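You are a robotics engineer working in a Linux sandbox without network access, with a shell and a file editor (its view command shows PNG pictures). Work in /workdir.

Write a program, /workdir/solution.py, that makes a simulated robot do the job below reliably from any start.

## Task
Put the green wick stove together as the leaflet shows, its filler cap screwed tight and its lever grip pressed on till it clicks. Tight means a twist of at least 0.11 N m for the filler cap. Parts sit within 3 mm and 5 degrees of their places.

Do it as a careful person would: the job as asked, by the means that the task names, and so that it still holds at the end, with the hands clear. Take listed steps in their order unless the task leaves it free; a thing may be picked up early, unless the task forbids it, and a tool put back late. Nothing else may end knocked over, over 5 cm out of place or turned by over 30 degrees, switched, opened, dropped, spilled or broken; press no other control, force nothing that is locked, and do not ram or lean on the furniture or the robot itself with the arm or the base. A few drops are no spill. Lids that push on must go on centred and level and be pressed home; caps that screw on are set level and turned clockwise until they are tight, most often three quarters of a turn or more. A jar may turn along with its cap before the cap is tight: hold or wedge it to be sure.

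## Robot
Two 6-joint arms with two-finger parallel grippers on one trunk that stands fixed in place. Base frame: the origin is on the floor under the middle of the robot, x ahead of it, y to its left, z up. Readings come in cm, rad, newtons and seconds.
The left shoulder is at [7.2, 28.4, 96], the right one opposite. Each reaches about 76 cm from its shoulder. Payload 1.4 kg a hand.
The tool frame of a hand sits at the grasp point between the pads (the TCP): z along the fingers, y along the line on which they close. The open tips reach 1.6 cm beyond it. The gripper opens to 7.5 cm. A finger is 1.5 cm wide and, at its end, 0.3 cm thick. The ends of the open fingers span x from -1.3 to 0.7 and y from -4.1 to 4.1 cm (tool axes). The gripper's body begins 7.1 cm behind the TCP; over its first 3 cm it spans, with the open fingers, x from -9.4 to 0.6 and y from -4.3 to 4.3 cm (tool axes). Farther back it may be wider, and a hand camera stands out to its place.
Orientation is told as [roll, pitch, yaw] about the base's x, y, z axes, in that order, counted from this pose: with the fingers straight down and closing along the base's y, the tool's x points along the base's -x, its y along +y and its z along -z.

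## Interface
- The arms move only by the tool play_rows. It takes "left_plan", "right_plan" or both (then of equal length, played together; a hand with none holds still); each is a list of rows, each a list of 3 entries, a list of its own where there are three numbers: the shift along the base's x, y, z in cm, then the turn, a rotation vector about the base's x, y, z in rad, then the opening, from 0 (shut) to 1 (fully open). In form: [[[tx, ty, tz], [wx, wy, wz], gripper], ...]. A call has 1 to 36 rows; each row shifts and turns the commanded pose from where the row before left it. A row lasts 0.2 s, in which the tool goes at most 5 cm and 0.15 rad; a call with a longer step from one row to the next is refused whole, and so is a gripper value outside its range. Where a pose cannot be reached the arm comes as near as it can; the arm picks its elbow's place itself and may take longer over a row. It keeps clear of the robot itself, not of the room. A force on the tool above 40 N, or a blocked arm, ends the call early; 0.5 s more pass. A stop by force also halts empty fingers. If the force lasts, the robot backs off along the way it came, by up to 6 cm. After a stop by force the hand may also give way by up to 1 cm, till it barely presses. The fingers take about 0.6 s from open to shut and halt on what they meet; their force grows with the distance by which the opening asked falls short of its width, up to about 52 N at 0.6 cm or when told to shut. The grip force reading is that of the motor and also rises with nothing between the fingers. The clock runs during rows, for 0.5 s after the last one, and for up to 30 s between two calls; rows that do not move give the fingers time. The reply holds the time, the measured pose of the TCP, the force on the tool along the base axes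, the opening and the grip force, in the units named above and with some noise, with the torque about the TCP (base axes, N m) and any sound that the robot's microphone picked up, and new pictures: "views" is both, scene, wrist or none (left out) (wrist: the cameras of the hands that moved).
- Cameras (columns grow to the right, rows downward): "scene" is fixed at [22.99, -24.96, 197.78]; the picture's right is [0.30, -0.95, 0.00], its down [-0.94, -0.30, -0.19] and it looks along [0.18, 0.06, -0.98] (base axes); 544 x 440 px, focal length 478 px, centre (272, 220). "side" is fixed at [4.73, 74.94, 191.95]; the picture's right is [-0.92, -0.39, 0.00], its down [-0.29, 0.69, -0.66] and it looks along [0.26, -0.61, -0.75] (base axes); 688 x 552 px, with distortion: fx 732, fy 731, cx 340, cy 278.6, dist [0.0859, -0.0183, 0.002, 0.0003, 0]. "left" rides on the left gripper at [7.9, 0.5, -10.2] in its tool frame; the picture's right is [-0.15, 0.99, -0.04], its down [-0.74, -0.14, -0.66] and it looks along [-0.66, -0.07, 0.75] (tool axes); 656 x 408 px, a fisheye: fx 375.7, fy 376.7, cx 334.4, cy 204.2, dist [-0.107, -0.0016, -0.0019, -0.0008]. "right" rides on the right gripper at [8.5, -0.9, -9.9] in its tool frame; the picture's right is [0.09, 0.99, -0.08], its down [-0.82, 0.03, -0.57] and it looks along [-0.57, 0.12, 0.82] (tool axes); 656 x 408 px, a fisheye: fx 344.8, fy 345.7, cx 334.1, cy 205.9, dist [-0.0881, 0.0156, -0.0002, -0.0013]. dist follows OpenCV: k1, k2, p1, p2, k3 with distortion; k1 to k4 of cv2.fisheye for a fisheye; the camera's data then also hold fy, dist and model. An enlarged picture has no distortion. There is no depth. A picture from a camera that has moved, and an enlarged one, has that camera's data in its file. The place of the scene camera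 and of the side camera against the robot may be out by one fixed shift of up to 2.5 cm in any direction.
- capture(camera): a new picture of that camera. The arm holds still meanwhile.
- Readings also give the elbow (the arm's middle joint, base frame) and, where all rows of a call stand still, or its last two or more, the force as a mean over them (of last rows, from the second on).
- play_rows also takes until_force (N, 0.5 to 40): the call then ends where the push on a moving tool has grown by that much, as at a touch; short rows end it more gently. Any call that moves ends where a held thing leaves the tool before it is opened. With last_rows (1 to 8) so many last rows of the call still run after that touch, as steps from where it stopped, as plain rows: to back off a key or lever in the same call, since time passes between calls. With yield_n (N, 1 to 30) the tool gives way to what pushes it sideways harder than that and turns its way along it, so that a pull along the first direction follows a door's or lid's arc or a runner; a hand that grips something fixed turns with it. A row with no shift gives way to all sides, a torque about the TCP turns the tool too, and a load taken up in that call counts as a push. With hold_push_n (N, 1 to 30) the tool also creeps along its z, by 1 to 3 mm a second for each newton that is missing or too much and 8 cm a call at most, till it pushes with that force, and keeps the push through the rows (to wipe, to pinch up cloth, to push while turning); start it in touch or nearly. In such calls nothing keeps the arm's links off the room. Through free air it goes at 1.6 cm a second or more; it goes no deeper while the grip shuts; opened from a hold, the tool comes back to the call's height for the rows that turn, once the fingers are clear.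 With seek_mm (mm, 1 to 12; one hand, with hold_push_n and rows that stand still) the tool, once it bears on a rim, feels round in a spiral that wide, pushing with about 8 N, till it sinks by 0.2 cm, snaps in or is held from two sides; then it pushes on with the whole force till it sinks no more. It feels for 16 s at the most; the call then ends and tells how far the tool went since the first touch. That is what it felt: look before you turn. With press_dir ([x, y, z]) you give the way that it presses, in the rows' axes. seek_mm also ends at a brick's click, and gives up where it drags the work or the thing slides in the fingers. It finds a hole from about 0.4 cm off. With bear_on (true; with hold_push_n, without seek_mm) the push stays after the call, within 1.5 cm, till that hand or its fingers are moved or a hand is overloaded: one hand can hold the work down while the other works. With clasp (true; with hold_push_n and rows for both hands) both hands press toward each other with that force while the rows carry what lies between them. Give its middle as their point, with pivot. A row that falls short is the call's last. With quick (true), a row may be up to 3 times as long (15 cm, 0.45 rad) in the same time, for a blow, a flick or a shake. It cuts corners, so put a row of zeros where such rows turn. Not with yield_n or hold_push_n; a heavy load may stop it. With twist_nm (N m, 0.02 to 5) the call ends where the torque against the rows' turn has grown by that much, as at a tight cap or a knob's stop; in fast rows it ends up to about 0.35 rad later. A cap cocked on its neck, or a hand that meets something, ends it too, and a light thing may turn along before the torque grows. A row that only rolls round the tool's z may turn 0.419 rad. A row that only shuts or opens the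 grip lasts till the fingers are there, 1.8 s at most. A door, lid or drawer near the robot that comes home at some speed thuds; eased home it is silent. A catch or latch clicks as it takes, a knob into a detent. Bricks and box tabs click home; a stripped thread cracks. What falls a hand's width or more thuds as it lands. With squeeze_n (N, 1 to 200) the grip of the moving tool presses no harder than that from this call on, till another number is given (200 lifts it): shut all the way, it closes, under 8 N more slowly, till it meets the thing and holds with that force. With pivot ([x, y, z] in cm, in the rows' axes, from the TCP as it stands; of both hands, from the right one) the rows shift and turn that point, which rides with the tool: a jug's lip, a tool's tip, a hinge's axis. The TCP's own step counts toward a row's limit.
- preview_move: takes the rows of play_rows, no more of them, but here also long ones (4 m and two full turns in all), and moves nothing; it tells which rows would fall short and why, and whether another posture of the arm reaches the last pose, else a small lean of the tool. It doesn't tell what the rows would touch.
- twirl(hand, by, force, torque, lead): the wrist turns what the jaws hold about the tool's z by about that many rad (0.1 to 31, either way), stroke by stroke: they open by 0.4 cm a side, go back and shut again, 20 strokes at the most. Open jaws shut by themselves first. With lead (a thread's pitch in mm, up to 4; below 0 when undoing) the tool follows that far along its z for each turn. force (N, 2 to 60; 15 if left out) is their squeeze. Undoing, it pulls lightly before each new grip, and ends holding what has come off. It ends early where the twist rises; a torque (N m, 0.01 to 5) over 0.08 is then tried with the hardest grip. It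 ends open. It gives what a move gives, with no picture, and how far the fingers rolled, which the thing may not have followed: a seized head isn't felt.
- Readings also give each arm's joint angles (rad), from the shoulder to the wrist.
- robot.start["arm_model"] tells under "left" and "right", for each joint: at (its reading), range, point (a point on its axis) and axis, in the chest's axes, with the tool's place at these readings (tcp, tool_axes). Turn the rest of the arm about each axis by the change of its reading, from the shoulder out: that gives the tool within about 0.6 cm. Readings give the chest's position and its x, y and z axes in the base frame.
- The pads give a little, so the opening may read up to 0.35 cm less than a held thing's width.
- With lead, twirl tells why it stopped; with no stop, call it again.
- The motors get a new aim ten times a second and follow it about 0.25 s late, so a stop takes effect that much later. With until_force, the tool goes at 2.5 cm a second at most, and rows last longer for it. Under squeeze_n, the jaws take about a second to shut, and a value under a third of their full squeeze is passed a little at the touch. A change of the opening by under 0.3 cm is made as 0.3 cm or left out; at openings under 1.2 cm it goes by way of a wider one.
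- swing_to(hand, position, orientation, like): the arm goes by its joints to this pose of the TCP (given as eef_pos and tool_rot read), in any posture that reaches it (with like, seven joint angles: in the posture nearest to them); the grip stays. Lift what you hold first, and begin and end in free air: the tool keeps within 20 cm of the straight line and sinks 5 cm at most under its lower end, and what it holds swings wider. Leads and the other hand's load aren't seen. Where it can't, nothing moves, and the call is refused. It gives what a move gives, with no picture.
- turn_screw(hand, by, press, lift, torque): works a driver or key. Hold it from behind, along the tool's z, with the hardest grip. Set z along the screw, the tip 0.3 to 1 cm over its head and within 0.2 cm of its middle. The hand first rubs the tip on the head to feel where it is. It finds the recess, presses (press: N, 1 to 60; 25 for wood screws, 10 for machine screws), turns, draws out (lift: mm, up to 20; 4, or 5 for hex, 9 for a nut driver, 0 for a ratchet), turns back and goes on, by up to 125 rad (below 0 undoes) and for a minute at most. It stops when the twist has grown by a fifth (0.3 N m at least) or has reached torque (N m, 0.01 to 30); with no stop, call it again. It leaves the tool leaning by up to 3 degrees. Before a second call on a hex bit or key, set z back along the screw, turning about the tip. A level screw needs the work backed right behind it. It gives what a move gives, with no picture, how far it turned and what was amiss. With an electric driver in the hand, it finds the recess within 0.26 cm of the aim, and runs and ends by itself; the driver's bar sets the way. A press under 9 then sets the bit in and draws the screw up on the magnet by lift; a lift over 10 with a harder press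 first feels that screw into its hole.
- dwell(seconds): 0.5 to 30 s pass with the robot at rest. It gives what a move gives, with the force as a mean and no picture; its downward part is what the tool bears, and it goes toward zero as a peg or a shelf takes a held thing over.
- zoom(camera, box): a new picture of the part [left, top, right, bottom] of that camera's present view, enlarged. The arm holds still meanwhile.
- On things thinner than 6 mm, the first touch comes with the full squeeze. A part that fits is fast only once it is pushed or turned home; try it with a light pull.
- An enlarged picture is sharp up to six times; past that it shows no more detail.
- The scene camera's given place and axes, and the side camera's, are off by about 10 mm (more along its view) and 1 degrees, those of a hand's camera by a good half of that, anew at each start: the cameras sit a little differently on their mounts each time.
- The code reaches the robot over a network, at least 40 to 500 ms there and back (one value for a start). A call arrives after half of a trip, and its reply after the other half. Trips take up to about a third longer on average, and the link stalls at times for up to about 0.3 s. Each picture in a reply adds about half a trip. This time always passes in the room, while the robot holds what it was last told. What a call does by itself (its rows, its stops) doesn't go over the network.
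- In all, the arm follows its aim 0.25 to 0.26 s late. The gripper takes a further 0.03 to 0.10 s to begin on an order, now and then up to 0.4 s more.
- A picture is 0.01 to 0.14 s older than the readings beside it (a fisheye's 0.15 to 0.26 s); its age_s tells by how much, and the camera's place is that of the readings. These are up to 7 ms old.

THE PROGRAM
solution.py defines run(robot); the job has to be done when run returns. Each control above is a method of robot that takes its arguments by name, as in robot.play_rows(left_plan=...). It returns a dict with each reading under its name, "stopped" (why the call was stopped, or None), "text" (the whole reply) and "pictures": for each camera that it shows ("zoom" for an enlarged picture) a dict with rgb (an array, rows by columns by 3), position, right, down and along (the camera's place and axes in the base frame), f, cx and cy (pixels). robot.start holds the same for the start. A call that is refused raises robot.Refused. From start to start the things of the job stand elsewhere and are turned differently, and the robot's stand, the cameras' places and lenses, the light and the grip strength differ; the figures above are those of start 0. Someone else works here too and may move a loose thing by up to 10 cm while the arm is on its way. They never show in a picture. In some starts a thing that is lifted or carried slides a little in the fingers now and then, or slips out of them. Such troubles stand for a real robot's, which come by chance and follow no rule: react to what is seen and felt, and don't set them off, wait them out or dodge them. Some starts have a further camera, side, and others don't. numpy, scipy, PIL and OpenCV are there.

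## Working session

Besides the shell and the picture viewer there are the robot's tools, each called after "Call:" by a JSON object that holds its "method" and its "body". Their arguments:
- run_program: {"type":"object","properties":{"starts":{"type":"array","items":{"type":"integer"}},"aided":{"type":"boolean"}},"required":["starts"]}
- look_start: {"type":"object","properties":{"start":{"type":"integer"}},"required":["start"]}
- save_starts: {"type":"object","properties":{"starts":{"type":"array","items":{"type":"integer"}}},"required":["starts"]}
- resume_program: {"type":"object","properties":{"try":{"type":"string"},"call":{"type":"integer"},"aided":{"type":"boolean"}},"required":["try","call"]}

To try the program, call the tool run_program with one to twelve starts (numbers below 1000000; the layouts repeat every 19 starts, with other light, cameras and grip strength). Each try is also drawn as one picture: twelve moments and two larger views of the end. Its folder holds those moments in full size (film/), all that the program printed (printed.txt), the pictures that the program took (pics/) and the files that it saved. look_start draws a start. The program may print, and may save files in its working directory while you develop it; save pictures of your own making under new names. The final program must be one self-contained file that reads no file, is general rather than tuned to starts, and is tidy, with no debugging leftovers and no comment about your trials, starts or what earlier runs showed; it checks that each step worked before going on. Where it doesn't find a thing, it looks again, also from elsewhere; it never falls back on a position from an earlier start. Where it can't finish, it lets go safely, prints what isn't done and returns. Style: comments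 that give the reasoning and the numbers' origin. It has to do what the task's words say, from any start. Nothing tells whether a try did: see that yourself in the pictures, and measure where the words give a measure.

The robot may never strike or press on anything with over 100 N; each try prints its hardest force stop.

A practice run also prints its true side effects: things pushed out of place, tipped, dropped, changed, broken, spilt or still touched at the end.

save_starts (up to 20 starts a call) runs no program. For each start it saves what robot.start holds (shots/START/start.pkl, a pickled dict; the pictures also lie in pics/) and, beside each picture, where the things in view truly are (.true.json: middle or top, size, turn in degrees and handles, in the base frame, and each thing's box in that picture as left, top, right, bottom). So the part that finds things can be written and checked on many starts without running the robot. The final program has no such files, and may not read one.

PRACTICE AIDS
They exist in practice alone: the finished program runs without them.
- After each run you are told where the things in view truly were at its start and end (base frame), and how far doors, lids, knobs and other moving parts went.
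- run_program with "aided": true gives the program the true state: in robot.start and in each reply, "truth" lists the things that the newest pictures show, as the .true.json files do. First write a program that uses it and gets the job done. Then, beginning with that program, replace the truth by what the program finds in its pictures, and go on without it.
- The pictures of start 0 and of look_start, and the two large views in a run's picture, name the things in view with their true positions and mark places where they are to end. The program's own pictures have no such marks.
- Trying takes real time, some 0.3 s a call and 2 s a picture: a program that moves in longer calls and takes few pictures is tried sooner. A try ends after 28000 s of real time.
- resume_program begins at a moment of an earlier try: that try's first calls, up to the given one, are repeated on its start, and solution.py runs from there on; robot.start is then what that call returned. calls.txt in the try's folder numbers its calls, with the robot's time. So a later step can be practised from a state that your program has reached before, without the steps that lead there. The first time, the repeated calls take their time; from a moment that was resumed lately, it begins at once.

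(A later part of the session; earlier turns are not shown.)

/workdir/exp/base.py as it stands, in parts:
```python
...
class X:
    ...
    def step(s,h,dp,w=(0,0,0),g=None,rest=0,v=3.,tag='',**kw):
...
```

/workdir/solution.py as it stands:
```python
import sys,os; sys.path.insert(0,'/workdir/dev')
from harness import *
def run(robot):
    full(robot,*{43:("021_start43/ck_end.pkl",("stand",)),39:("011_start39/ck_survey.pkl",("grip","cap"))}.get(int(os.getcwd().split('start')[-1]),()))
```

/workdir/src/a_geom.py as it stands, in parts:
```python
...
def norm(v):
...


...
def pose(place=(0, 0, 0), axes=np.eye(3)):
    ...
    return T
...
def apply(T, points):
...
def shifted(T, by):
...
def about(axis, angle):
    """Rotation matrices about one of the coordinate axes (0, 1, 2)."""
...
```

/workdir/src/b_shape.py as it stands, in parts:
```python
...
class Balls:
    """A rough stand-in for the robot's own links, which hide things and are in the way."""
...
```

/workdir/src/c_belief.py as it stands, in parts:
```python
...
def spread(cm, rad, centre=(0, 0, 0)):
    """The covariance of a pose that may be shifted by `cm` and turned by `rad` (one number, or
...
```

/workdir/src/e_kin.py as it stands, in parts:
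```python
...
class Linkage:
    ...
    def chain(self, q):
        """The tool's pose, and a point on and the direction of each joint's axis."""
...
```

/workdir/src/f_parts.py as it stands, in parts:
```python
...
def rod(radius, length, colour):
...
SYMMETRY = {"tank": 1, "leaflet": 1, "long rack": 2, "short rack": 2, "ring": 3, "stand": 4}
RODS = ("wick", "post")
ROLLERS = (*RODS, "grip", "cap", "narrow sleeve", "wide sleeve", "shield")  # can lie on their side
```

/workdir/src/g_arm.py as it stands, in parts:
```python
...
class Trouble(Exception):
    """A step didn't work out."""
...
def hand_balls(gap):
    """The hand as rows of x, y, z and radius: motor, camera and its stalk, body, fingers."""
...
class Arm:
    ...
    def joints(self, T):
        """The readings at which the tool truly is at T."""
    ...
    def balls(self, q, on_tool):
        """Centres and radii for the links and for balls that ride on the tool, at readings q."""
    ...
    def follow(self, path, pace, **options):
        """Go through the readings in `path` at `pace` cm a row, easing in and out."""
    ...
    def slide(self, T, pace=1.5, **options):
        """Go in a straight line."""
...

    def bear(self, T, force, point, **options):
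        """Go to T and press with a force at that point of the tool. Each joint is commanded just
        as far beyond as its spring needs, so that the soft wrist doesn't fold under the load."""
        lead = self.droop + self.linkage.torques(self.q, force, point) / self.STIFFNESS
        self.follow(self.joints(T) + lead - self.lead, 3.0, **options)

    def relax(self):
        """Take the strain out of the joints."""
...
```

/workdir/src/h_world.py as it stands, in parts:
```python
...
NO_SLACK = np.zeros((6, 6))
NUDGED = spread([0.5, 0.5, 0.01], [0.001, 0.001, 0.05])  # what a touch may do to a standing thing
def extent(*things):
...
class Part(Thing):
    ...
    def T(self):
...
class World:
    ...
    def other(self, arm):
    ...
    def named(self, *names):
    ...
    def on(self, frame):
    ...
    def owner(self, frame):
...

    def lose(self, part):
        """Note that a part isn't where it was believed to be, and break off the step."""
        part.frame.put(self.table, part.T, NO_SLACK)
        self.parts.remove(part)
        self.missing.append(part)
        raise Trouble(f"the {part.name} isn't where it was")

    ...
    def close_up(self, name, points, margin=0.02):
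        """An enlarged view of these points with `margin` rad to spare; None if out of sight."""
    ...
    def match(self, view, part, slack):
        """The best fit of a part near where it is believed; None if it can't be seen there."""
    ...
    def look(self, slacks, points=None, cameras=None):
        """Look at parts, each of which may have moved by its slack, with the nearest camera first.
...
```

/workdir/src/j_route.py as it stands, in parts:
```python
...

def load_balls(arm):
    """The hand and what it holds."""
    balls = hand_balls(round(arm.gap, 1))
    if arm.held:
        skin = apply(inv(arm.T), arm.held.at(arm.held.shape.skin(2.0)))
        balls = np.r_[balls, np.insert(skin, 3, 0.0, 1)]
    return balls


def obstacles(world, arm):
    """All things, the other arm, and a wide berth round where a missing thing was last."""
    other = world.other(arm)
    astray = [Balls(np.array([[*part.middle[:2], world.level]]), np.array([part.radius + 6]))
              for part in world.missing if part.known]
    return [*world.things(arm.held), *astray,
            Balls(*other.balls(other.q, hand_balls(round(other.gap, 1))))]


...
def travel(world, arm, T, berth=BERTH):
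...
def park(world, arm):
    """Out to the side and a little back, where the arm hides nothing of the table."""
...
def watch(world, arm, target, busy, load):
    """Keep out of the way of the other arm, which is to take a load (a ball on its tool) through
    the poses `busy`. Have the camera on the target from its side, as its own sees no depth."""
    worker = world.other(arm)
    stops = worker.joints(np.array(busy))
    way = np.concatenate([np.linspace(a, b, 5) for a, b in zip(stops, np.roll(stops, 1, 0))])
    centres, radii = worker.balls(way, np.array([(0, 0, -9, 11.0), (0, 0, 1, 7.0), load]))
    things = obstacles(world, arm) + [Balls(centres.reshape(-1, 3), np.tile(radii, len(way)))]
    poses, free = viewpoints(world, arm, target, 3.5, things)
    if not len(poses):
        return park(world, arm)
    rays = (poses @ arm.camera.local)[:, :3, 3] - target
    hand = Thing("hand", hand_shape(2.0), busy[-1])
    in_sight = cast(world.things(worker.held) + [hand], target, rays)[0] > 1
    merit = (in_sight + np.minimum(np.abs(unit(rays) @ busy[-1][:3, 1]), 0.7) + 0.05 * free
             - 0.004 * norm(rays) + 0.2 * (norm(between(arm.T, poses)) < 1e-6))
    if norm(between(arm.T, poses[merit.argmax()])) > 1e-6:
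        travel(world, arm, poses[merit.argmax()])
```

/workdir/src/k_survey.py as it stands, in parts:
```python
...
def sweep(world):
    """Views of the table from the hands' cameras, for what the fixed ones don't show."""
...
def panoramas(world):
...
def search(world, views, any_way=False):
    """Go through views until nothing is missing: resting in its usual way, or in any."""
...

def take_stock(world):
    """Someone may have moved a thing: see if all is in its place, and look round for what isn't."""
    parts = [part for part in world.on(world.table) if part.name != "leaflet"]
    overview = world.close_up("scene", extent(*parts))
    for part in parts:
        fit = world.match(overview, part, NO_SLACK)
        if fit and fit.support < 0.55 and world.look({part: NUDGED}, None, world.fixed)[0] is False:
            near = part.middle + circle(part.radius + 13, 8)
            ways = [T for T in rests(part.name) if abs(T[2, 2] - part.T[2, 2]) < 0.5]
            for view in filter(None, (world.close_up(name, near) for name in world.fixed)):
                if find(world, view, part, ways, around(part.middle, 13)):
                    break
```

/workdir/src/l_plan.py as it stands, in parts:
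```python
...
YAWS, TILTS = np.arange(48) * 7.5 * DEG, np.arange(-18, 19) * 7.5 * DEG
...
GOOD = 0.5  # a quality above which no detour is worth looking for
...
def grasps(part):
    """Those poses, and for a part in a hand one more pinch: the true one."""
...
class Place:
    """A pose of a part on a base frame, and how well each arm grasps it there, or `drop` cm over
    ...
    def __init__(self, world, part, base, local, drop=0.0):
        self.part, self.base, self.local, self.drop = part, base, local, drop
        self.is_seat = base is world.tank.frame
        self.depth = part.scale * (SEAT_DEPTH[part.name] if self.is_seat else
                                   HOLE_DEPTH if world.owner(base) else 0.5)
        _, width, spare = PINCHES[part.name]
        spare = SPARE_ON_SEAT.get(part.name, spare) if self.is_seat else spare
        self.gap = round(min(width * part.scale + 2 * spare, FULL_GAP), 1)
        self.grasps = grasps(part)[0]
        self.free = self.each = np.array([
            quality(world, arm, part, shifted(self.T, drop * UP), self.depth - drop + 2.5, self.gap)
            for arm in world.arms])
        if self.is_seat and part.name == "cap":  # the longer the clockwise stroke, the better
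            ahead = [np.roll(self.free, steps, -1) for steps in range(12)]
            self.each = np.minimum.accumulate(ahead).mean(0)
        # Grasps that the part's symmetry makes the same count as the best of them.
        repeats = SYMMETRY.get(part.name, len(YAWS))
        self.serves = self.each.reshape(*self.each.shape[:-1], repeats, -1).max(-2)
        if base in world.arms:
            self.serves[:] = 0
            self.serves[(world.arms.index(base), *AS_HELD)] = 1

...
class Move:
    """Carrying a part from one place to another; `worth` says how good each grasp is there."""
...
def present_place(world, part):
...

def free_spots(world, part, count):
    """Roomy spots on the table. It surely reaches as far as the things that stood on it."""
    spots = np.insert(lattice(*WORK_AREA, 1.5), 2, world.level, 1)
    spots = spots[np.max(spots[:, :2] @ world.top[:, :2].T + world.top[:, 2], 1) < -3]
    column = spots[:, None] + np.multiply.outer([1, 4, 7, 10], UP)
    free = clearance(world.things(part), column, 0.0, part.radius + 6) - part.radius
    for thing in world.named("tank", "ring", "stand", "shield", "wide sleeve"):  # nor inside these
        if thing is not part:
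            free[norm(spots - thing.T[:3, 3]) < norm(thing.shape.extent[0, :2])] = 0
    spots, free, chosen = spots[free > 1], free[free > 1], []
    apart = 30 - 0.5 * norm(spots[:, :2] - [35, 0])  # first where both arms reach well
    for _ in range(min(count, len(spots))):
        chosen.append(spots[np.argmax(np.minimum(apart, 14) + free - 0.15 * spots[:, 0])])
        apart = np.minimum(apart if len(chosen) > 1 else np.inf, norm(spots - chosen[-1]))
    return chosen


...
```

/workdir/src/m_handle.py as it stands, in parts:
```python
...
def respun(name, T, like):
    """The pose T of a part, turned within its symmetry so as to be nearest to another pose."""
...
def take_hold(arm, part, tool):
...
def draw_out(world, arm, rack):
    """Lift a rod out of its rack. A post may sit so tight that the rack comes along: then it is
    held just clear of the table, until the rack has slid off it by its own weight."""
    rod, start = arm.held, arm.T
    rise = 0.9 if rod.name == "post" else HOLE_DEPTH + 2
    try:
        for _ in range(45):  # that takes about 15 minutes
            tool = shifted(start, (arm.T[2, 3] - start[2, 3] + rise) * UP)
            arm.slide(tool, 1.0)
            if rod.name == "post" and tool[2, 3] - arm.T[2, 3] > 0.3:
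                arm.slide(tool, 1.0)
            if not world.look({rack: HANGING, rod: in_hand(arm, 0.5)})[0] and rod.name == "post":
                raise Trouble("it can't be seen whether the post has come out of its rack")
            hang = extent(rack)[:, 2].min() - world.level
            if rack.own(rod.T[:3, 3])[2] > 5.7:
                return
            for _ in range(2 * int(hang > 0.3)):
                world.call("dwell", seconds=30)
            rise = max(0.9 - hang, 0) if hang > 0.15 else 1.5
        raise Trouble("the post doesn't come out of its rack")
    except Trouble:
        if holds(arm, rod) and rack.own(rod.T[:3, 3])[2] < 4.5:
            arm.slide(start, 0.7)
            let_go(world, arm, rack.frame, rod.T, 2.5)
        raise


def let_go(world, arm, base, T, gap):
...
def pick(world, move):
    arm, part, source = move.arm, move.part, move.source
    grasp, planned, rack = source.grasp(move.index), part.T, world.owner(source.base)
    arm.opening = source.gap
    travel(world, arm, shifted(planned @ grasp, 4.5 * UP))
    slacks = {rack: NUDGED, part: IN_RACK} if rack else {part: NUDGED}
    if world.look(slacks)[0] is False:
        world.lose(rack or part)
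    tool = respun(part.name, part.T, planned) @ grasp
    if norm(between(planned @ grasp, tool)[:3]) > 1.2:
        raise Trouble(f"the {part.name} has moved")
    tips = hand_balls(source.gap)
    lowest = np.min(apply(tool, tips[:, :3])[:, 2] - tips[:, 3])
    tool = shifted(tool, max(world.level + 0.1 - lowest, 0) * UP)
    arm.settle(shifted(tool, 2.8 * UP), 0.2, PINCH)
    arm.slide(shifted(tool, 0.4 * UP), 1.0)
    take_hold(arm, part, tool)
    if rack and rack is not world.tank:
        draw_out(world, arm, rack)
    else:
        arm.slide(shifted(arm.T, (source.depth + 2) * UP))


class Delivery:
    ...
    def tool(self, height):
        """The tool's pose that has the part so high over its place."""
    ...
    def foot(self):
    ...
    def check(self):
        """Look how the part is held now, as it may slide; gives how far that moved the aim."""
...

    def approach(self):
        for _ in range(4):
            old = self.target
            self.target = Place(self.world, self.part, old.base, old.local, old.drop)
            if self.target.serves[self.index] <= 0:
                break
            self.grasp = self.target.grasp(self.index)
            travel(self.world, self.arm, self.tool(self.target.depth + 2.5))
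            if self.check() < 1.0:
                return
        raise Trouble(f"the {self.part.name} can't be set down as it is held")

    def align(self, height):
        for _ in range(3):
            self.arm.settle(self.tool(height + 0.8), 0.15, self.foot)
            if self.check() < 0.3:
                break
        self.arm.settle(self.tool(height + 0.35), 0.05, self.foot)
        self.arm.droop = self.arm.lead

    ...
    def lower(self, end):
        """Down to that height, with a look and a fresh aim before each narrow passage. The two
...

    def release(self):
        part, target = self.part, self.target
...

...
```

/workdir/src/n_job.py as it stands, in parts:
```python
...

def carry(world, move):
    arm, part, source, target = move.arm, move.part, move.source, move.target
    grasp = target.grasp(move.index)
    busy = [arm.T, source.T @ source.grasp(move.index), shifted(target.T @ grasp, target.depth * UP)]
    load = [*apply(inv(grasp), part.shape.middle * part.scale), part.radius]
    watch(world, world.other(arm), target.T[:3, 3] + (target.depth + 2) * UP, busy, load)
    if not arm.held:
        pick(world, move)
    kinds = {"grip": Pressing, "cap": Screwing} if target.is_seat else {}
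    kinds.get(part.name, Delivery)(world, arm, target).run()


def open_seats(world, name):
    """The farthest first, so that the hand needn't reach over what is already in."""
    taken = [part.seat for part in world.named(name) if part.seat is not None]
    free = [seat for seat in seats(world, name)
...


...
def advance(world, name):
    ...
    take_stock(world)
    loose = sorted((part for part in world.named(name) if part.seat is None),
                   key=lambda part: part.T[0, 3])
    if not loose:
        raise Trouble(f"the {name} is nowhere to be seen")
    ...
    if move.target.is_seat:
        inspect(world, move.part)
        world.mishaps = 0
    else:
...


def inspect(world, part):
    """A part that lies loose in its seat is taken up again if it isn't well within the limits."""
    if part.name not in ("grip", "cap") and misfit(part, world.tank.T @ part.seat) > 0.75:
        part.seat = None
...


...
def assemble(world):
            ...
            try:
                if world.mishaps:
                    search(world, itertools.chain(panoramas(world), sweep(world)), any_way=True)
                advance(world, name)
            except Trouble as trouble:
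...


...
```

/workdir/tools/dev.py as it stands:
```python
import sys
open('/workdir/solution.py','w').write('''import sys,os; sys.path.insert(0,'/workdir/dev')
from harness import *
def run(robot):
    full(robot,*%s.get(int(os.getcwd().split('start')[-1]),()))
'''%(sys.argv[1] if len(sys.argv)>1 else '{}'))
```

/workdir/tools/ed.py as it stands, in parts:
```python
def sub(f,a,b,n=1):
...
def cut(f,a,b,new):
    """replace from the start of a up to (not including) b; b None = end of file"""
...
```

```bash
cd /workdir && grep -E "=====|TROUBLE|SPOT|CRASH|TEXT|RESULT|END" runs/027_start39/log.txt | cut -c1-230 | head -50; cat dev/fake.py; cat dev/t_hunt.py; cat src/a_geom.py | sed -n 1,30p
```

```text
1 ===== grip right q 0.44 pinch 0 tilt -90 [ 39.44 -30.95  74.21] [ 24.5  -13.65  74.21] stop cpu 7
41 ===== grip left q 0.65 pinch 0 tilt 98 [ 24.49 -13.63  74.17] [35.   33.15 74.16] stop cpu 19
85 ===== grip left q 1.02 pinch 0 tilt 60 [34.96 33.15 74.27] [41.59  2.98 80.13] SEAT cpu 31
123 TEXT play_rows None heard: snap
132 RESULT grip 0.21 [-0.07 -0.   -0.02] [0.15 0.27 0.  ]
133 ===== cap right q 0.66 pinch 0 tilt -30 [ 22.39 -23.2   73.48] [ 32.19 -10.78  81.03] SEAT cpu 41
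176 TEXT play_rows None right hand out of reach, approached as far as the arm can: row 1 (row 1: the arm would meet the other arm; short by 0.3 cm and 0.017 rad)
176 TROUBLE the right arm fell short @ carry2:69 carry:21 run:213 fit:277 regrip:255 bear2:81 bear:158 follow:147 play_rows:135 gaps [3.54, 2.99]
180 TEXT play_rows None right hand out of reach, approached as far as the arm can: row 2 (row 2: the arm would meet the other arm; short by 0.5 cm and 0.0 rad)
183 TEXT play_rows None heard: thud, thud, thud, thud
188 SPOT scene tank 0.00 [0. 0. 0.] up 1.0
189 SPOT side tank 0.00 [0. 0. 0.] up 1.0
193 SPOT scene shield 0.93 [ 55.87 -39.13  73.51] up 1.0
198 SPOT scene wide sleeve 0.97 [ 22.42 -37.04  73.51] up 1.0
202 SPOT scene long rack 0.00 [0. 0. 0.] up 1.0
203 SPOT side long rack 0.00 [0. 0. 0.] up 1.0
203 ===== cap right q 0.66 pinch 1 tilt -135 [ -1.07 -54.63  97.73] [ 32.19 -10.78  81.05] SEAT cpu 61
211 TROUBLE the tank isn't where it was @ carry2:69 carry:21 run:212 approach:153 check2:79 check:141 look:135 lose:91 gaps [3.54, 2.96]
216 TEXT play_rows stopped in row 8 (right hand): the held thing left the tool; the commanded pose is now the measured one stopped in row 8 (right hand): the held thing left the tool; the commanded pose is now the measured one
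229 SPOT scene tank 0.00 [0. 0. 0.] up 1.0
238 SPOT side tank 0.00 [0. 0. 0.] up 1.0
240 SPOT left tank 0.00 [0. 0. 0.] up 1.0
242 SPOT left tank 0.00 [0. 0. 0.] up 1.0
244 SPOT left tank 0.00 [0. 0. 0.] up 1.0
246 SPOT left tank 0.00 [0. 0. 0.] up 1.0
248 SPOT left tank 0.00 [0. 0. 0.] up 1.0
250 SPOT left tank 0.00 [0. 0. 0.] up 1.0
253 SPOT right tank 0.00 [0. 0. 0.] up 1.0
256 SPOT right tank 0.00 [0. 0. 0.] up 1.0
258 SPOT right tank 0.00 [0. 0. 0.] up 1.0
260 SPOT right tank 0.00 [0. 0. 0.] up 1.0
262 SPOT right tank 0.00 [0. 0. 0.] up 1.0
264 SPOT right tank 0.00 [0. 0. 0.] up 1.0
266 SPOT right tank 0.00 [0. 0. 0.] up 1.0
268 SPOT right tank 0.00 [0. 0. 0.] up 1.0
274 SPOT scene wide sleeve 0.88 [ 21.28 -27.27  73.51] up 1.0
278 SPOT scene long rack 0.00 [0. 0. 0.] up 1.0
279 SPOT side long rack 0.00 [0. 0. 0.] up 1.0
283 SPOT scene short rack 0.46 [18.24  9.67 73.51] up 1.0
284 SPOT side short rack 0.00 [0. 0. 0.] up 1.0
284 ===== cap right q 0.70 pinch 1 tilt -135 [ -1.54 -56.02 101.26] [ 32.19 -10.78  81.05] SEAT cpu 148
295 TROUBLE it can't be seen how the cap sits in the hand @ carry2:69 carry:21 run:212 approach:153 check2:79 check:142 gaps [3.54, 0.0]
312 SPOT scene tank 0.00 [0. 0. 0.] up 1.0
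313 SPOT scene cap 0.35 [ 65.02 -75.24  75.07] up 0.0
322 SPOT side tank 0.00 [0. 0. 0.] up 1.0
322 SPOT side cap 0.00 [0. 0. 0.] up 1.0
324 SPOT left tank 0.00 [0. 0. 0.] up 1.0
324 SPOT left cap 0.00 [0. 0. 0.] up 1.0
326 SPOT left tank 0.00 [0. 0. 0.] up 1.0
326 SPOT left cap 0.00 [0. 0. 0.] up 1.0
import sys,glob,pickle,json,time; sys.path[:0]=['/workdir/src','/workdir/tools']
from i_hunt import *
from mont import mont
np.set_printoptions(precision=2,suppress=True,linewidth=200)
def draw(v,ols,scale=1):
    im=cv2.resize(v.rgb[:,:,::-1].copy(),None,fx=scale,fy=scale,interpolation=cv2.INTER_CUBIC)
    for o in ols:
        if not len(o): continue
        px=v.project(o.thing.at(o.own)); ok=o.search(2.)[1]>.33
        for p,k in zip(px,ok): cv2.circle(im,tuple(np.round(((p+.5)*scale-.5)*8).astype(int)),8,(255,255,0) if k else (255,0,255),-1,cv2.LINE_AA,3)
    return im
def stitch(V):
    f=np.median([v.f for v in V]); lo=np.min([-(v.centre+.5)/v.f for v in V],0); hi=np.max([(v.size-v.centre-.5)/v.f for v in V],0)
    size=np.round((hi-lo)*f).astype(int); rgb=np.zeros((size[1],size[0],3),np.uint8); c=-lo*f
    for v in V:
        k=f/v.f; cv2.warpAffine(v.rgb,np.c_[np.eye(2)*k,c-.5-k*v.centre],tuple(size),rgb,borderMode=cv2.BORDER_TRANSPARENT)
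    return View(V[0].name,dict(rgb=rgb,f=f,cx=c[0],cy=c[1]),V[0].T)
class Fake:
    def __init__(s,run):
        L=pickle.load(open(run+'/log.pkl','rb')); s.start=dict(L[0]); s.last=L[-1]; s.truth=L[0]['truth']
        s.start['pictures']={c:dict(p,rgb=cv2.imread(f'{run}/pics/000_{c}.png')[:,:,::-1]) for c,p in L[0]['pics'].items()}
        s.V=[View(d['tag'].split()[-1],dict(d['pics']['zoom'],rgb=cv2.imread(f)[:,:,::-1].copy()),camera_pose(d['pics']['zoom'])) for d,f in zip([d for d in L if 'zoom' in d['pics']],sorted(glob.glob(run+'/pics/*_zoom.png')))]
from fake import *
import collections
R=collections.defaultdict(list); O=collections.defaultdict(list); ims=[]
for s in sys.argv[2:]:
    r=Fake(f'runs/008_start{s}'); w=World(r); [a.read(r.last) for a in w.arms]; v=stitch(r.V[:9] if sys.argv[1]=='scene' else r.V[9:]); ols=[]
    for name in ['tank','ring','stand','shield','leaflet','wide sleeve','narrow sleeve','long rack','short rack','spreader','cap','grip']:
        t0=time.time(); p=w.add(name,w.table,np.eye(4),ON_TABLE)
        if name in RACK_HOLES: p.shape=with_rods(name)
        F=Hunt(w,v,p,WORK_AREA+([35,0] if name=='leaflet' else 0)).finds([lying(name) if name=='grip' else np.eye(4)]); m,T=F[0]
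        alt=[x[0] for x in F if norm(x[1][:3,3]-T[:3,3])>1.5]
        p.frame.put(w.table,T,ON_TABLE); w.sight(v,p); R[name].append('%.2f/%.2f(%d)'%(m,(alt+[0])[0],time.time()-t0))
    ims.append(draw(v,[Outline(v,p,w.scenery(p)) for p in w.parts])); print(s,round(w.scale,3),r.truth[0]['size'][1]/24)
for k in R: print(k[:9].ljust(9),*R[k])
mont(ims,'tmp/a.png',3,.4)
import contextlib
import functools
import itertools

import cv2
import numpy as np
from scipy.sparse.csgraph import dijkstra
from scipy.spatial import ConvexHull
from scipy.spatial.distance import cdist
from scipy.spatial.transform import Rotation

# ---------------------------------------------------------------------------
# Poses: 4 x 4 matrices, lengths in cm
# ---------------------------------------------------------------------------

UP = np.array([0.0, 0.0, 1.0])
DEG = np.pi / 180


def unit(v):
    v = np.asarray(v, float)
    return v / (np.linalg.norm(v, axis=-1, keepdims=True) + 1e-12)


def norm(v):
    return np.linalg.norm(v, axis=-1)


def wrap(angle, period=2 * np.pi):
    return (angle + period / 2) % period - period / 2
```

```bash
cd /workdir && cp -r src old/src_ctx4 && cat > /tmp/e1.py <<'EOF'
import sys; sys.path.insert(0,'/workdir/tools')
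from ed import *
f='src/g_arm.py'
sub(f,'''    def bear(self, T''','''    def lift(self, T, pace=1.5):
        """Go straight up to T. A load makes the arm sag, which a second go makes up for."""
        self.slide(T, pace)
        if T[2, 3] - self.T[2, 3] > 0.3:
            self.slide(T, pace)

    def bear(self, T''')
f='src/f_parts.py'
sub(f,'''RODS = ("wick", "post")
''','''RODS, FASTENED = ("wick", "post"), ("grip", "cap")
''')
f='src/h_world.py'
sub(f,'''    def lose(self, part):
        """Note that a part isn't where it was believed to be, and break off the step."""
        part.frame.put(self.table, part.T, NO_SLACK)
        self.parts.remove(part)
        self.missing.append(part)
        raise''','''    def mislay(self, part):
        part.frame.put(self.table, part.T, NO_SLACK)
        self.parts.remove(part)
        self.missing.append(part)

    def lose(self, part):
        """Note that a part isn't where it was believed to be, and break off the step."""
        self.mislay(part)
        raise''')
f='src/j_route.py'
sub(f,'''    return [*world.things(arm.held), *astray,
            Balls(*other.balls(other.q, hand_balls(round(other.gap, 1))))]''','''    centres, radii = other.balls(other.q, hand_balls(round(other.gap, 1)))
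    return [*world.things(arm.held), *astray, Balls(centres, radii + SHYNESS)]''')
sub(f,'''

def load_balls''','''SHYNESS = 2.6  # cm between the arms at which the robot halts them by itself


def load_balls''')
sub(f,'''    centres, radii = worker.balls(way, np.array([(0, 0, -9, 11.0), (0, 0, 1, 7.0), load]))
    things = obstacles(world, arm) + [Balls(centres.reshape(-1, 3), np.tile(radii, len(way)))]
''','''    centres, radii = worker.balls(way, np.array([(0, 0, -9, 10.0), (0, 0, 1, 5.0), load]))
    swept = Balls(centres.reshape(-1, 3), np.tile(radii + SHYNESS, len(way)))
    things = obstacles(world, arm) + [swept]
''')
f='src/k_survey.py'
cut(f,'def take_stock',None,'''def lookouts(world):
    """Views to search, the cheapest first."""
    yield from panoramas(world)
    for arm in world.arms:
        park(world, arm)
    yield from panoramas(world)
    yield from sweep(world)


def take_stock(world):
    """Someone may have moved a thing: see if all is in its place, and look round for what isn't."""
    parts = [part for part in world.on(world.table) if part.name != "leaflet"]
    overview, amiss = world.close_up("scene", extent(*parts)), world.mishaps > 0
    for part in parts:
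        fit = world.match(overview, part, NO_SLACK)
        if fit and fit.support < 0.55 and world.look({part: NUDGED}, None, world.fixed)[0] is False:
            world.mislay(part)
            amiss = True
    if amiss:
        search(world, lookouts(world), any_way=True)
    if world.tank in world.missing:
        raise Trouble("the tank is nowhere to be seen")
''')
f='src/l_plan.py'
sub(f,'''        self.is_seat = base is world.tank.frame
''','''        self.is_seat = base is world.tank.frame
        self.is_fast = self.is_seat and part.name in FASTENED
''')
sub(f,'''        if self.is_seat and part.name == "cap":''','''        if self.is_fast and part.name == "cap":''')
sub(f,'''    for part in parts:
        sources.append(present_place(world, part))
        moves += [Move(world, sources[-1], target, target.serves, 1 - 0.6 * target.drop)
                  for target in targets]
        if max(move.value for move in moves) > 0.95:
            break
    if max(move.value for move in moves) < GOOD:
        source = max(sources, key=lambda source: source.serves.max())
''','''    for source in itertools.chain.from_iterable(either_end(world, part) for part in parts):
        sources.append(source)
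        moves += [Move(world, source, target, target.serves, 1 - 0.6 * target.drop)
                  for target in targets]
        if max(move.value for move in moves) > 0.95:
            break
    source = max(sources, key=lambda source: source.serves.max())
    if max(move.value for move in moves) < GOOD and not source.is_fast:
''')
sub(f,'''def free_spots''','''def either_end(world, part):
    """Its present place; for a rod that has fallen over also with the other end as its top."""
    yield present_place(world, part)
    if part.name in RODS and part.frame.parent is world.table:
        flip = pose(2 * part.scale * part.shape.middle, about(1, np.pi))
        yield Place(world, part, world.table, part.frame.local @ flip)


def free_spots''')
f='src/m_handle.py'
sub(f,'''            tool = shifted(start, (arm.T[2, 3] - start[2, 3] + rise) * UP)
            arm.slide(tool, 1.0)
            if rod.name == "post" and tool[2, 3] - arm.T[2, 3] > 0.3:
                arm.slide(tool, 1.0)
''','''            arm.lift(shifted(start, (arm.T[2, 3] - start[2, 3] + rise) * UP), 1.0)
''')
sub(f,'''    grasp, planned, rack = source.grasp(move.index), part.T, world.owner(source.base)
''','''    grasp, planned, rack = source.grasp(move.index), source.T, world.owner(source.base)
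    if planned[:3, 2] @ part.T[:3, 2] < 0:
        part.frame.put(source.base, planned, NUDGED)
''')
sub(f,'''    else:
        arm.slide(shifted(arm.T, (source.depth + 2) * UP))
''','''    elif not source.is_fast:
        arm.lift(shifted(arm.T, (source.depth + 2.3) * UP))
''')
cut(f,'    def approach(self):','    def align(','''    def aim(self):
        """Choose the hand's heading at the place, for the grasp as it truly is."""
        old = self.target
        self.target = Place(self.world, self.part, old.base, old.local, old.drop)
        if self.target.serves[self.index] <= 0:
            raise Trouble(f"the {self.part.name} can't be set down as it is held")
        self.grasp = self.target.grasp(self.index)

    def approach(self):
        for _ in range(4):
            self.aim()
            travel(self.world, self.arm, self.tool(self.target.depth + 2.5))
            if self.check() < 1.0:
                return
        raise Trouble(f"the {self.part.name} keeps sliding in the hand")

''')
cut(f,'    def release(self):',None,'''    def release(self, height=0.0):
        part, target = self.part, self.target
        rest = shifted(respun(part.name, target.T, part.T), height * UP)
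        rest[:2, 3] = part.T[:2, 3]
        let_go(self.world, self.arm, target.base, rest, target.gap)
        self.arm.slide(shifted(self.arm.T, 4.5 * UP))
        if not self.look(spread([0.4, 0.4, 0.3], 0.05)):
            self.world.lose(part)

    def run(self):
        self.approach()
        self.fit()
        self.release()


class Fastening(Delivery):
    """What gets fast on the tank is never lifted once it is on, or the tank would come along."""

    @property
    def is_on(self):
        return norm(self.part.T[:3, 3] - self.target.T[:3, 3]) < self.target.depth + 0.5

    def run(self):
        try:
            if self.is_on:
                self.aim()
            else:
                self.approach()
                self.lower(self.START)
            self.fasten()
        finally:
            if self.arm.held and self.is_on:
                self.arm.relax()
                self.release(max(self.height, 0))


class Pressing(Fastening):
    START = 0.5  # the grip slides down its pin freely until it is 3 mm from home

    def fasten(self):
        arm, sounds = self.arm, self.world.sounds
        # The pin is outside the tank's foot. A push that leans inward doesn't tip the tank.
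        way = -UP - 0.1 * self.base.T[:3, 0]
        for force in range(3, 36, 3):  # push fits take up to about 25 N
            arm.bear(self.tool(self.height), force * way, self.foot, rest=2)
            clicked = any("snap" in sound or "click" in sound for sound in sounds)
            if clicked:
                break
        for share in (0.6, 0.3):
            arm.bear(self.tool(self.height), share * force * way, self.foot)
        if not clicked:
            raise Trouble("the grip doesn't click")


class Screwing(Fastening):
    """The cap takes nearly three turns. The neck is mostly too far for a hand that points
    straight down, so the tilted hand is led round it, stroke by stroke."""

    START = 1.0  # on the neck's rim
    TIGHT = 0.25  # N m over the free run: twice what is asked, and 8 times the reading's noise
    PUSH = 4.0  # N: makes the thread catch, and keeps the tank from turning along

    def headings(self, heading, step):
        """The headings that the hand can go through from this one on, that way round."""
        free = self.target.free[self.index[:3]]
        onward = (heading + step * np.arange(1, 20)) % len(YAWS)
        return list(itertools.takewhile(lambda next_: free[next_] > 0.6 * free.max(), onward))

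    def regrip(self, heading):
        """Let go, swing back and take hold again, at the height that the cap has come to."""
        arm, cap, target = self.arm, self.part, self.target
        arm.relax()
        rest = shifted(target.T, max(self.height, 0) * UP)
        let_go(self.world, arm, target.base, rest, target.gap)
        back = [heading] + self.headings(heading, 1)
        arm.follow(arm.joints(rest @ target.grasps[-1, 0, back]), 4.0)
        if not self.look(spread([0.15, 0.15, 0.3], 0.04)):
            self.world.lose(cap)
        self.grasp = target.grasps[-1, 0, back[-1]]
        take_hold(arm, cap, shifted(target.T, self.height * UP) @ self.grasp)
        return back[-1]

    def fasten(self):
        arm, heading, twists = self.arm, self.target.heading(self.index), []
        while len(twists) < 6 * len(YAWS):
            stroke = self.headings(heading, -1)
            for heading in stroke or [heading]:
                self.grasp = self.target.grasps[-1, 0, heading]
                arm.bear(self.tool(self.height), -self.PUSH * UP, self.foot)
                twists.append(arm.moment[2])
                free_run = np.clip(np.median(twists), -0.1, 0.1)  # the joints' friction
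                if twists[-1] - free_run > self.TIGHT and self.height < 0.35:
                    return
            heading = self.regrip(heading)
        raise Trouble("the cap doesn't get tight")
''')
f='src/n_job.py'
cut(f,'def carry(','def open_seats','''def carry(world, move):
    arm, part, source, target = move.arm, move.part, move.source, move.target
    kind = {"grip": Pressing, "cap": Screwing}[part.name] if target.is_fast else Delivery
    grasp = target.grasp(move.index)
    strokes = target.grasps[move.index[1:3]][target.free[move.index[:3]] * (kind is Screwing) > 0]
    busy = [arm.T, source.T @ source.grasp(move.index), *target.T @ strokes[::2],
            shifted(target.T @ grasp, target.depth * UP)]
    load = [*apply(inv(grasp), part.shape.middle * part.scale), part.radius]
    watch(world, world.other(arm), target.T[:3, 3] + (target.depth + 2) * UP, busy, load)
    if not arm.held:
        pick(world, move)
    kind(world, arm, target).run()


''')
sub(f,'''    loose = sorted((part for part in world.named(name) if part.seat is None),
                   key=lambda part: part.T[0, 3])
''','''    astray = [rod for rack in world.missing for rod in world.on(rack.frame)]
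    loose = sorted((part for part in world.named(name) if part.seat is None and part not in astray),
                   key=lambda part: part.T[0, 3])
''')
sub(f,'''        inspect(world, move.part)
''','''        move.part.seat = move.target.local
        inspect(world, move.part)
''')
sub(f,'''part.name not in ("grip", "cap")''','''part.name not in FASTENED''')
sub(f,'''                if world.mishaps:
                    search(world, itertools.chain(panoramas(world), sweep(world)), any_way=True)
''','')
EOF
python /tmp/e1.py && python tools/build.py /tmp/built.py && python -c "
import sys; sys.path.insert(0,'/tmp'); import built; print('ok')" && python -m pyflakes /tmp/built.py 2>&1 | head; cat dev/t_plan.py
```

```text
ok
python3.13: No module named pyflakes
from harness import *
from n_job import *
class R: pass
for d in sys.argv[1:]:
    w=restore(R(),d+'/ck_survey.pkl'); tank=w.tank; out=[]; t0=time.time()
    for name in STEPS:
      while open_seats(w,name):
        s=name[:4]+':'
        for hop in range(5):
            free=open_seats(w,name)
            todo=sorted([p for p in w.named(name) if p.seat is None],key=lambda p:p.T[0,3])
            try: m=next_move(w,todo,free[0])
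            except Trouble: s+='FAIL(%.2f,%.2f)'%(present_place(w,todo[0]).serves.max(),Place(w,todo[0],tank.frame,free[0]).serves.max()); todo[0].frame.put(tank.frame,tank.T@free[0],NO_SLACK); todo[0].seat=free[0]; break
            s+=('' if m.part.name==name else '['+m.part.name+']')+'%s%.0f%s/%.2f>'%(m.arm.side[0],TILTS[m.index[2]]/DEG,'D'*int(m.target.drop),m.value)
            m.part.frame.put(m.target.base,m.target.T,NO_SLACK)
            if m.target.base is tank.frame: m.part.seat=m.target.local; break
        out.append(s[:-1])
    print(d[-8:],'%ds'%(time.time()-t0),' '.join(out).replace('wick:','').replace('post:',''),flush=True)
```

```bash
cd /workdir && python tools/dev.py
```

```text
(no output)
```

Call:
{"method": "run_program", "body": {"starts": [45,48,51,53]}}

```text
start 45: the program ran to its end; ended at 4217 s after 1683 calls; force stops 0; side effects: none; picture: runs/028_start45/film.png
truly, at the start (base frame, cm): stove tank middle [51.4, -19.8, 78.1], turned -104.0 degrees; stove wick middle [27.4, -52.9, 79.1], turned -48.0 degrees; stove wick middle [34.9, 6.8, 79.1], turned -134.0 degrees; stove wick middle [26.2, -59.8, 79.1], turned 99.0 degrees; stove wick middle [25.6, -63.2, 79.1], turned 150.0 degrees; stove wick middle [31.3, -53.6, 79.1], turned 92.0 degrees; stove wick middle [33.9, 2.5, 79.1], turned 92.0 degrees; stove wick middle [30.0, -60.4, 79.1], turned -145.0 degrees; stove wick middle [29.4, -63.9, 79.1], turned -53.0 degrees; narrow burner sleeve middle [45.6, 22.0, 77.0], turned -63.0 degrees; wide burner sleeve middle [49.2, -45.5, 77.5], turned -78.0 degrees; heat shield middle [30.3, -43.2, 78.0], turned -75.0 degrees; flame spreader middle [31.9, -30.9, 74.6], turned -98.0 degrees; stove post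 middle [36.0, 11.0, 80.8], turned 15.0 degrees; stove post middle [26.8, -56.3, 80.8], turned -88.0 degrees; stove post middle [30.6, -57.0, 80.8], turned 93.0 degrees
truly, at the end (base frame, cm): stove tank middle [51.3, -19.8, 78.1], turned -103.0 degrees; stove wick middle [53.1, -18.3, 79.6], turned 83.0 degrees; stove wick middle [47.3, -21.9, 79.6], turned 175.0 degrees; stove wick middle [54.0, -23.4, 79.6], turned -151.0 degrees; stove wick middle [54.6, -20.7, 79.6], turned -111.0 degrees; stove wick middle [48.8, -24.3, 79.6], turned -161.0 degrees; stove wick middle [48.0, -19.2, 79.6], turned 41.0 degrees; stove wick middle [50.4, -17.7, 79.6], turned -24.0 degrees; stove wick middle [51.6, -24.9, 79.6], turned 69.0 degrees; narrow burner sleeve middle [51.0, -21.3, 86.2], turned -89.0 degrees; wide burner sleeve middle [51.0, -21.3, 86.7], turned 48.0 degrees; heat shield middle [51.0, -21.2, 87.2], turned 67.0 degrees; flame spreader middle [50.9, -21.3, 90.7], turned -179.0 degrees; stove post middle [44.7, -28.0, 85.5], turned -21.0 degrees; stove post middle [59.9, -23.4, 85.5], turned -57.0 degrees; stove post middle [48.4, -12.5, 85.5], turned 121.0 degrees
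wick: the right arm has no free way
post: something is in the right hand's way
post: the post doesn't go in
ring: the right arm has no free way
The stove is put together.

start 48: the program ran to its end; ended at 272 s after 127 calls; force stops 0; side effects: none; picture: runs/028_start48/film.png
truly, at the start (base frame, cm): stove tank middle [41.8, -10.6, 78.8], turned -100.0 degrees; stove wick middle [29.9, -57.7, 79.8], turned -34.0 degrees; stove wick middle [29.5, -54.2, 79.8], turned 142.0 degrees; stove wick middle [29.2, -50.6, 79.8], turned 6.0 degrees; stove wick middle [28.9, -47.1, 79.8], turned -9.0 degrees; stove wick middle [26.0, -58.1, 79.8], turned -20.0 degrees; stove wick middle [25.6, -54.5, 79.8], turned -171.0 degrees; stove wick middle [25.3, -51.0, 79.8], turned 47.0 degrees; stove wick middle [24.9, -47.5, 79.8], turned 84.0 degrees; narrow burner sleeve middle [42.5, 30.9, 77.7], turned -77.0 degrees; wide burner sleeve middle [35.3, -33.3, 78.2], turned 26.0 degrees; heat shield middle [61.1, -33.1, 78.7], turned -168.0 degrees; flame spreader middle [23.4, -29.5, 75.2], turned 111.0 degrees; stove post middle [28.4, 6.6, 81.5], turned 107.0 degrees; stove post middle [27.6, 10.9, 81.5], turned -143.0 degrees; stove post middle [26.8, 15.3, 81.5], turned 144.0 degrees
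truly, at the end (base frame, cm): stove tank middle [41.8, -10.6, 78.8], turned -100.0 degrees; stove wick middle [29.9, -57.7, 79.8], turned -34.0 degrees; stove wick middle [29.5, -54.2, 79.8], turned 142.0 degrees; stove wick middle [29.2, -50.6, 79.8], turned 6.0 degrees; stove wick middle [28.9, -47.1, 79.8], turned -9.0 degrees; stove wick middle [26.0, -58.1, 79.8], turned -20.0 degrees; stove wick middle [25.6, -54.5, 79.8], turned -171.0 degrees; stove wick middle [25.3, -51.0, 79.8], turned 47.0 degrees; stove wick middle [24.9, -47.5, 79.8], turned 84.0 degrees; narrow burner sleeve middle [42.5, 30.9, 77.7], turned -77.0 degrees; wide burner sleeve middle [35.3, -33.3, 78.2], turned 26.0 degrees; heat shield middle [61.1, -33.1, 78.7], turned -168.0 degrees; flame spreader middle [23.4, -29.5, 75.2], turned 111.0 degrees; stove post middle [28.4, 6.6, 81.5], turned 107.0 degrees; stove post middle [27.6, 10.9, 81.5], turned -143.0 degrees; stove post middle [26.8, 15.3, 81.5], turned 144.0 degrees
grip: no hand can get the grip to a place
grip: no hand can get the grip to a place
grip: no hand can get the grip to a place
grip: no hand can get the grip to a place
grip: no hand can get the grip to a place
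grip: no hand can get the grip to a place
grip: no hand can get the grip to a place
grip: no hand can get the grip to a place
Stopped: the grip can't be put in. Not done: grip, cap, wick, narrow sleeve, spreader, wide sleeve, shield, post, ring, stand.

start 51: the program ran to its end; ended at 1769 s after 1257 calls; force stops 0; side effects: none; picture: runs/028_start51/film.png
truly, at the start (base frame, cm): stove tank middle [40.8, -4.5, 79.2], turned -90.0 degrees; stove wick middle [27.0, 27.4, 80.2], turned -14.0 degrees; stove wick middle [26.3, 23.9, 80.2], turned -21.0 degrees; stove wick middle [25.5, 20.5, 80.2], turned -80.0 degrees; stove wick middle [24.7, 17.1, 80.2], turned -176.0 degrees; stove wick middle [30.9, 26.5, 80.2], turned -165.0 degrees; stove wick middle [30.1, 23.1, 80.2], turned -58.0 degrees; stove wick middle [29.3, 19.6, 80.2], turned 58.0 degrees; stove wick middle [28.5, 16.2, 80.2], turned -20.0 degrees; narrow burner sleeve middle [38.7, 47.0, 78.1], turned 117.0 degrees; wide burner sleeve middle [28.8, -27.0, 78.6], turned 98.0 degrees; heat shield middle [49.0, -25.5, 79.1], turned 24.0 degrees; flame spreader middle [30.2, 34.0, 75.6], turned -76.0 degrees; stove post middle [28.2, -39.6, 81.9], turned 87.0 degrees; stove post middle [30.4, -43.4, 81.9], turned -95.0 degrees; stove post middle [32.5, -47.3, 81.9], turned 116.0 degrees
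truly, at the end (base frame, cm): stove tank middle [40.8, -4.5, 79.2], turned -90.0 degrees; stove wick middle [42.2, -9.5, 80.8], turned -57.0 degrees; stove wick middle [42.2, -2.6, 80.8], turned -151.0 degrees; stove wick middle [44.3, -7.5, 80.8], turned 150.0 degrees; stove wick middle [44.2, -4.6, 80.8], turned 86.0 degrees; stove wick middle [37.3, -4.6, 80.8], turned 151.0 degrees; stove wick middle [37.4, -7.5, 80.8], turned -96.0 degrees; stove wick middle [39.4, -2.7, 80.8], turned -18.0 degrees; stove wick middle [39.5, -9.5, 80.8], turned -43.0 degrees; narrow burner sleeve middle [40.9, -6.1, 87.4], turned 65.0 degrees; wide burner sleeve middle [40.9, -6.1, 87.9], turned 139.0 degrees; heat shield middle [40.8, -6.0, 88.4], turned 13.0 degrees; flame spreader middle [40.8, -6.1, 92.0], turned 127.0 degrees; stove post middle [50.1, -6.0, 86.7], turned 92.0 degrees; stove post middle [36.1, -14.2, 86.7], turned -13.0 degrees; stove post middle [36.1, 2.0, 86.7], turned -147.0 degrees
grip: the left arm fell short
wide sleeve: the wide sleeve isn't where it was
The stove is put together.

start 53: the program ran to its end; ended at 1571 s after 1280 calls; force stops 0; side effects: none; picture: runs/028_start53/film.png
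truly, at the start (base frame, cm): stove tank middle [42.7, -21.0, 79.5], turned -87.0 degrees; stove wick middle [27.9, 1.8, 80.5], turned -127.0 degrees; stove wick middle [26.9, -1.6, 80.5], turned -59.0 degrees; stove wick middle [25.9, -5.0, 80.5], turned -141.0 degrees; stove wick middle [24.9, -8.5, 80.5], turned 178.0 degrees; stove wick middle [31.7, 0.7, 80.5], turned 92.0 degrees; stove wick middle [30.7, -2.7, 80.5], turned -58.0 degrees; stove wick middle [29.7, -6.2, 80.5], turned -92.0 degrees; stove wick middle [28.7, -9.6, 80.5], turned 53.0 degrees; narrow burner sleeve middle [31.0, 11.3, 78.4], turned -89.0 degrees; wide burner sleeve middle [48.9, -50.6, 78.9], turned -157.0 degrees; heat shield middle [22.1, -47.5, 79.4], turned -65.0 degrees; flame spreader middle [31.7, 23.2, 75.9], turned 107.0 degrees; stove post middle [26.0, -61.0, 82.2], turned -91.0 degrees; stove post middle [24.9, -65.3, 82.2], turned 147.0 degrees; stove post middle [23.9, -69.7, 82.2], turned 125.0 degrees
truly, at the end (base frame, cm): stove tank middle [42.8, -20.9, 79.5], turned -86.0 degrees; stove wick middle [44.2, -18.9, 81.1], turned -153.0 degrees; stove wick middle [44.7, -25.9, 81.1], turned -76.0 degrees; stove wick middle [46.4, -20.7, 81.1], turned -138.0 degrees; stove wick middle [46.5, -23.7, 81.1], turned -172.0 degrees; stove wick middle [39.3, -21.3, 81.1], turned 52.0 degrees; stove wick middle [39.6, -24.1, 81.1], turned -63.0 degrees; stove wick middle [41.2, -19.1, 81.1], turned -155.0 degrees; stove wick middle [41.8, -26.0, 81.1], turned -26.0 degrees; narrow burner sleeve middle [43.0, -22.4, 87.8], turned -92.0 degrees; wide burner sleeve middle [42.9, -22.4, 88.3], turned -112.0 degrees; heat shield middle [43.0, -22.4, 88.8], turned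 -45.0 degrees; flame spreader middle [42.9, -22.5, 92.5], turned 126.0 degrees; stove post middle [37.6, -14.6, 87.1], turned 41.0 degrees; stove post middle [38.8, -31.0, 87.1], turned -134.0 degrees; stove post middle [52.4, -21.8, 87.1], turned -179.0 degrees
cap: something is in the right hand's way
The stove is put together.
```

```bash
cd /workdir && cat > tools/sum.sh <<'EOF'
#!/bin/bash
# usage: tools/sum.sh runs/028_*   : troubles and results
for d in "$@"; do echo "## $d $(grep -E ' END ' $d/log.txt | cut -d' ' -f3-)"; grep -E "TROUBLE|CRASH|TEXT" $d/log.txt | sed 's/carry2:[0-9]* //; s/[a-z_]*2:[0-9]* //g' | uniq -f1 | cut -c1-250; grep RESULT $d/log.txt | sed 's/ sleeve//' | awk '{printf "%s%s ", substr($3,1,2), $4} END {print ""}'; done
EOF
chmod +x tools/sum.sh; tools/sum.sh runs/028_*; grep -E "=====" runs/028_start51/log.txt | cut -c1-150
```

```text
## runs/028_start45 sim 4216.8 real 4726 cpu 349
177 TEXT play_rows None heard: snap
443 TROUBLE the right arm has no free way @ carry:23 run:215 approach:155 travel:81 route:76 route:77 gaps [3.58, 0.77]
1146 TROUBLE something is in the right hand's way @ carry:23 run:216 fit:197 lower:187 align:162 settle:180 gaps [3.58, 1.02]
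1242 TROUBLE the post doesn't go in @ carry:23 run:216 fit:197 lower:191 gaps [3.58, 1.02]
1593 TROUBLE the right arm has no free way @ carry:23 run:215 approach:155 travel:81 route:76 route:77 gaps [3.58, 4.38]
gr0.10 ca0.21 wi0.21 wi0.24 wi0.25 wi0.25 wi0.16 wi0.24 wi0.23 wi0.23 na0.39 sp0.34 wi0.27 sh0.29 po0.21 po0.20 po0.14 ri0.11 st0.28 
## runs/028_start48 sim 271.7 real 373 cpu 143
84 TROUBLE no hand can get the grip to a place @ next_move:239 best_move:219 gaps [7.49, 7.49]

## runs/028_start51 sim 1769.3 real 2101 cpu 280
85 TEXT play_rows None left hand out of reach, approached as far as the arm can: row 13 (row 13: the arm would meet the robot's body; short by 1.3 cm and 0.017 rad)
85 TROUBLE the left arm fell short @ carry:22 pick:87 travel:81 follow:147 play_rows:135 gaps [3.7, 7.5]
164 TEXT play_rows None heard: snap
855 TROUBLE the wide sleeve isn't where it was @ carry:22 pick:90 lose:94 gaps [3.02, 1.58]
gr0.11 ca0.10 wi0.23 wi0.25 wi0.19 wi0.23 wi0.24 wi0.26 wi0.18 wi0.18 na0.43 sp0.29 wi0.31 sh0.37 po0.11 po0.21 po0.02 ri0.10 st0.48 
## runs/028_start53 sim 1570.5 real 1955 cpu 247
164 TEXT play_rows None heard: snap
349 TROUBLE something is in the right hand's way @ carry:23 run:234 fasten:298 regrip:284 take_hold:38 settle:180 gaps [7.5, 4.09]
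gr0.04 ca0.18 wi0.27 wi0.25 wi0.16 wi0.23 wi0.07 wi0.08 wi0.09 wi0.20 na0.20 sp0.27 wi0.30 sh0.17 po0.08 po0.07 po0.09 ri0.24 st0.43 
83 ===== grip left q 0.66 pinch 0 tilt -105 [22.   36.   74.94] [48.5  43.36 74.94] stop cpu 106
92 ===== grip left q 0.63 pinch 0 tilt -105 [22.   36.   74.94] [48.5  43.36 74.94] stop cpu 113
135 ===== grip left q 1.03 pinch 0 tilt -60 [48.35 43.28 74.94] [40.52  7.27 80.9 ] SEAT cpu 117
173 ===== cap right q 1.12 pinch 0 tilt 15 [25.32  3.31 74.15] [31.15 -6.64 81.76] SEAT cpu 121
405 ===== wick right q 1.05 pinch 0 tilt 52 [24.41 16.57 74.72] [43.93 -5.21 75.32] SEAT cpu 132
452 ===== wick right q 1.05 pinch 0 tilt 52 [25.18 19.97 74.73] [43.93 -8.07 75.33] SEAT cpu 139
498 ===== wick right q 1.06 pinch 0 tilt 52 [25.97 23.37 74.74] [41.92 -3.18 75.34] SEAT cpu 147
548 ===== wick right q 1.06 pinch 0 tilt 45 [26.73 26.77 74.74] [ 41.93 -10.04  75.33] SEAT cpu 155
595 ===== wick right q 1.08 pinch 0 tilt 22 [28.25 15.67 74.74] [ 39.09 -10.05  75.33] SEAT cpu 163
640 ===== wick left q 1.06 pinch 0 tilt 22 [28.96 18.83 74.73] [39.09 -3.18 75.32] SEAT cpu 167
679 ===== wick right q 1.05 pinch 0 tilt 52 [29.68 22.18 74.73] [37.07 -8.05 75.32] SEAT cpu 172
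725 ===== wick right q 1.05 pinch 0 tilt 52 [30.45 25.53 74.77] [37.07 -5.2  75.32] SEAT cpu 176
774 ===== narrow sleeve left q 1.16 pinch 0 tilt 30 [38.38 46.42 74.15] [40.51 -6.62 83.38] SEAT cpu 181
811 ===== spreader left q 1.15 pinch 0 tilt 30 [29.95 33.5  74.16] [40.53 -6.62 90.44] SEAT cpu 187
850 ===== wide sleeve right q 0.74 pinch 1 tilt 38 [ 28.56 -27.55  74.16] [40.53 -6.62 83.39] SEAT cpu 192
873 ===== wide sleeve left q 0.72 pinch 1 tilt 52 [ 36.5  -30.4   74.17] [40.53 -6.62 83.39] SEAT cpu 204
957 ===== shield right q 0.76 pinch 1 tilt 38 [ 48.75 -26.05  74.17] [40.53 -6.62 83.4 ] SEAT cpu 227
1007 ===== post right q 1.15 pinch 0 tilt 30 [ 27.97 -40.12  74.75] [49.84 -6.61 79.55] SEAT cpu 233
1064 ===== post right q 1.17 pinch 0 tilt 22 [ 30.14 -43.95  74.75] [ 35.92 -14.69  79.55] SEAT cpu 237
1119 ===== post right q 1.16 pinch 0 tilt 30 [ 32.28 -47.77  74.75] [35.9   1.43 79.55] SEAT cpu 241
1174 ===== ring right q 1.10 pinch 0 tilt 30 [ 59.17 -46.03  74.18] [40.56 -6.61 92.24] SEAT cpu 251
1211 ===== stand left q 0.42 pinch 0 tilt 45 [48.68 26.63 74.18] [40.56 -6.61 94.01] SEAT cpu 263
```

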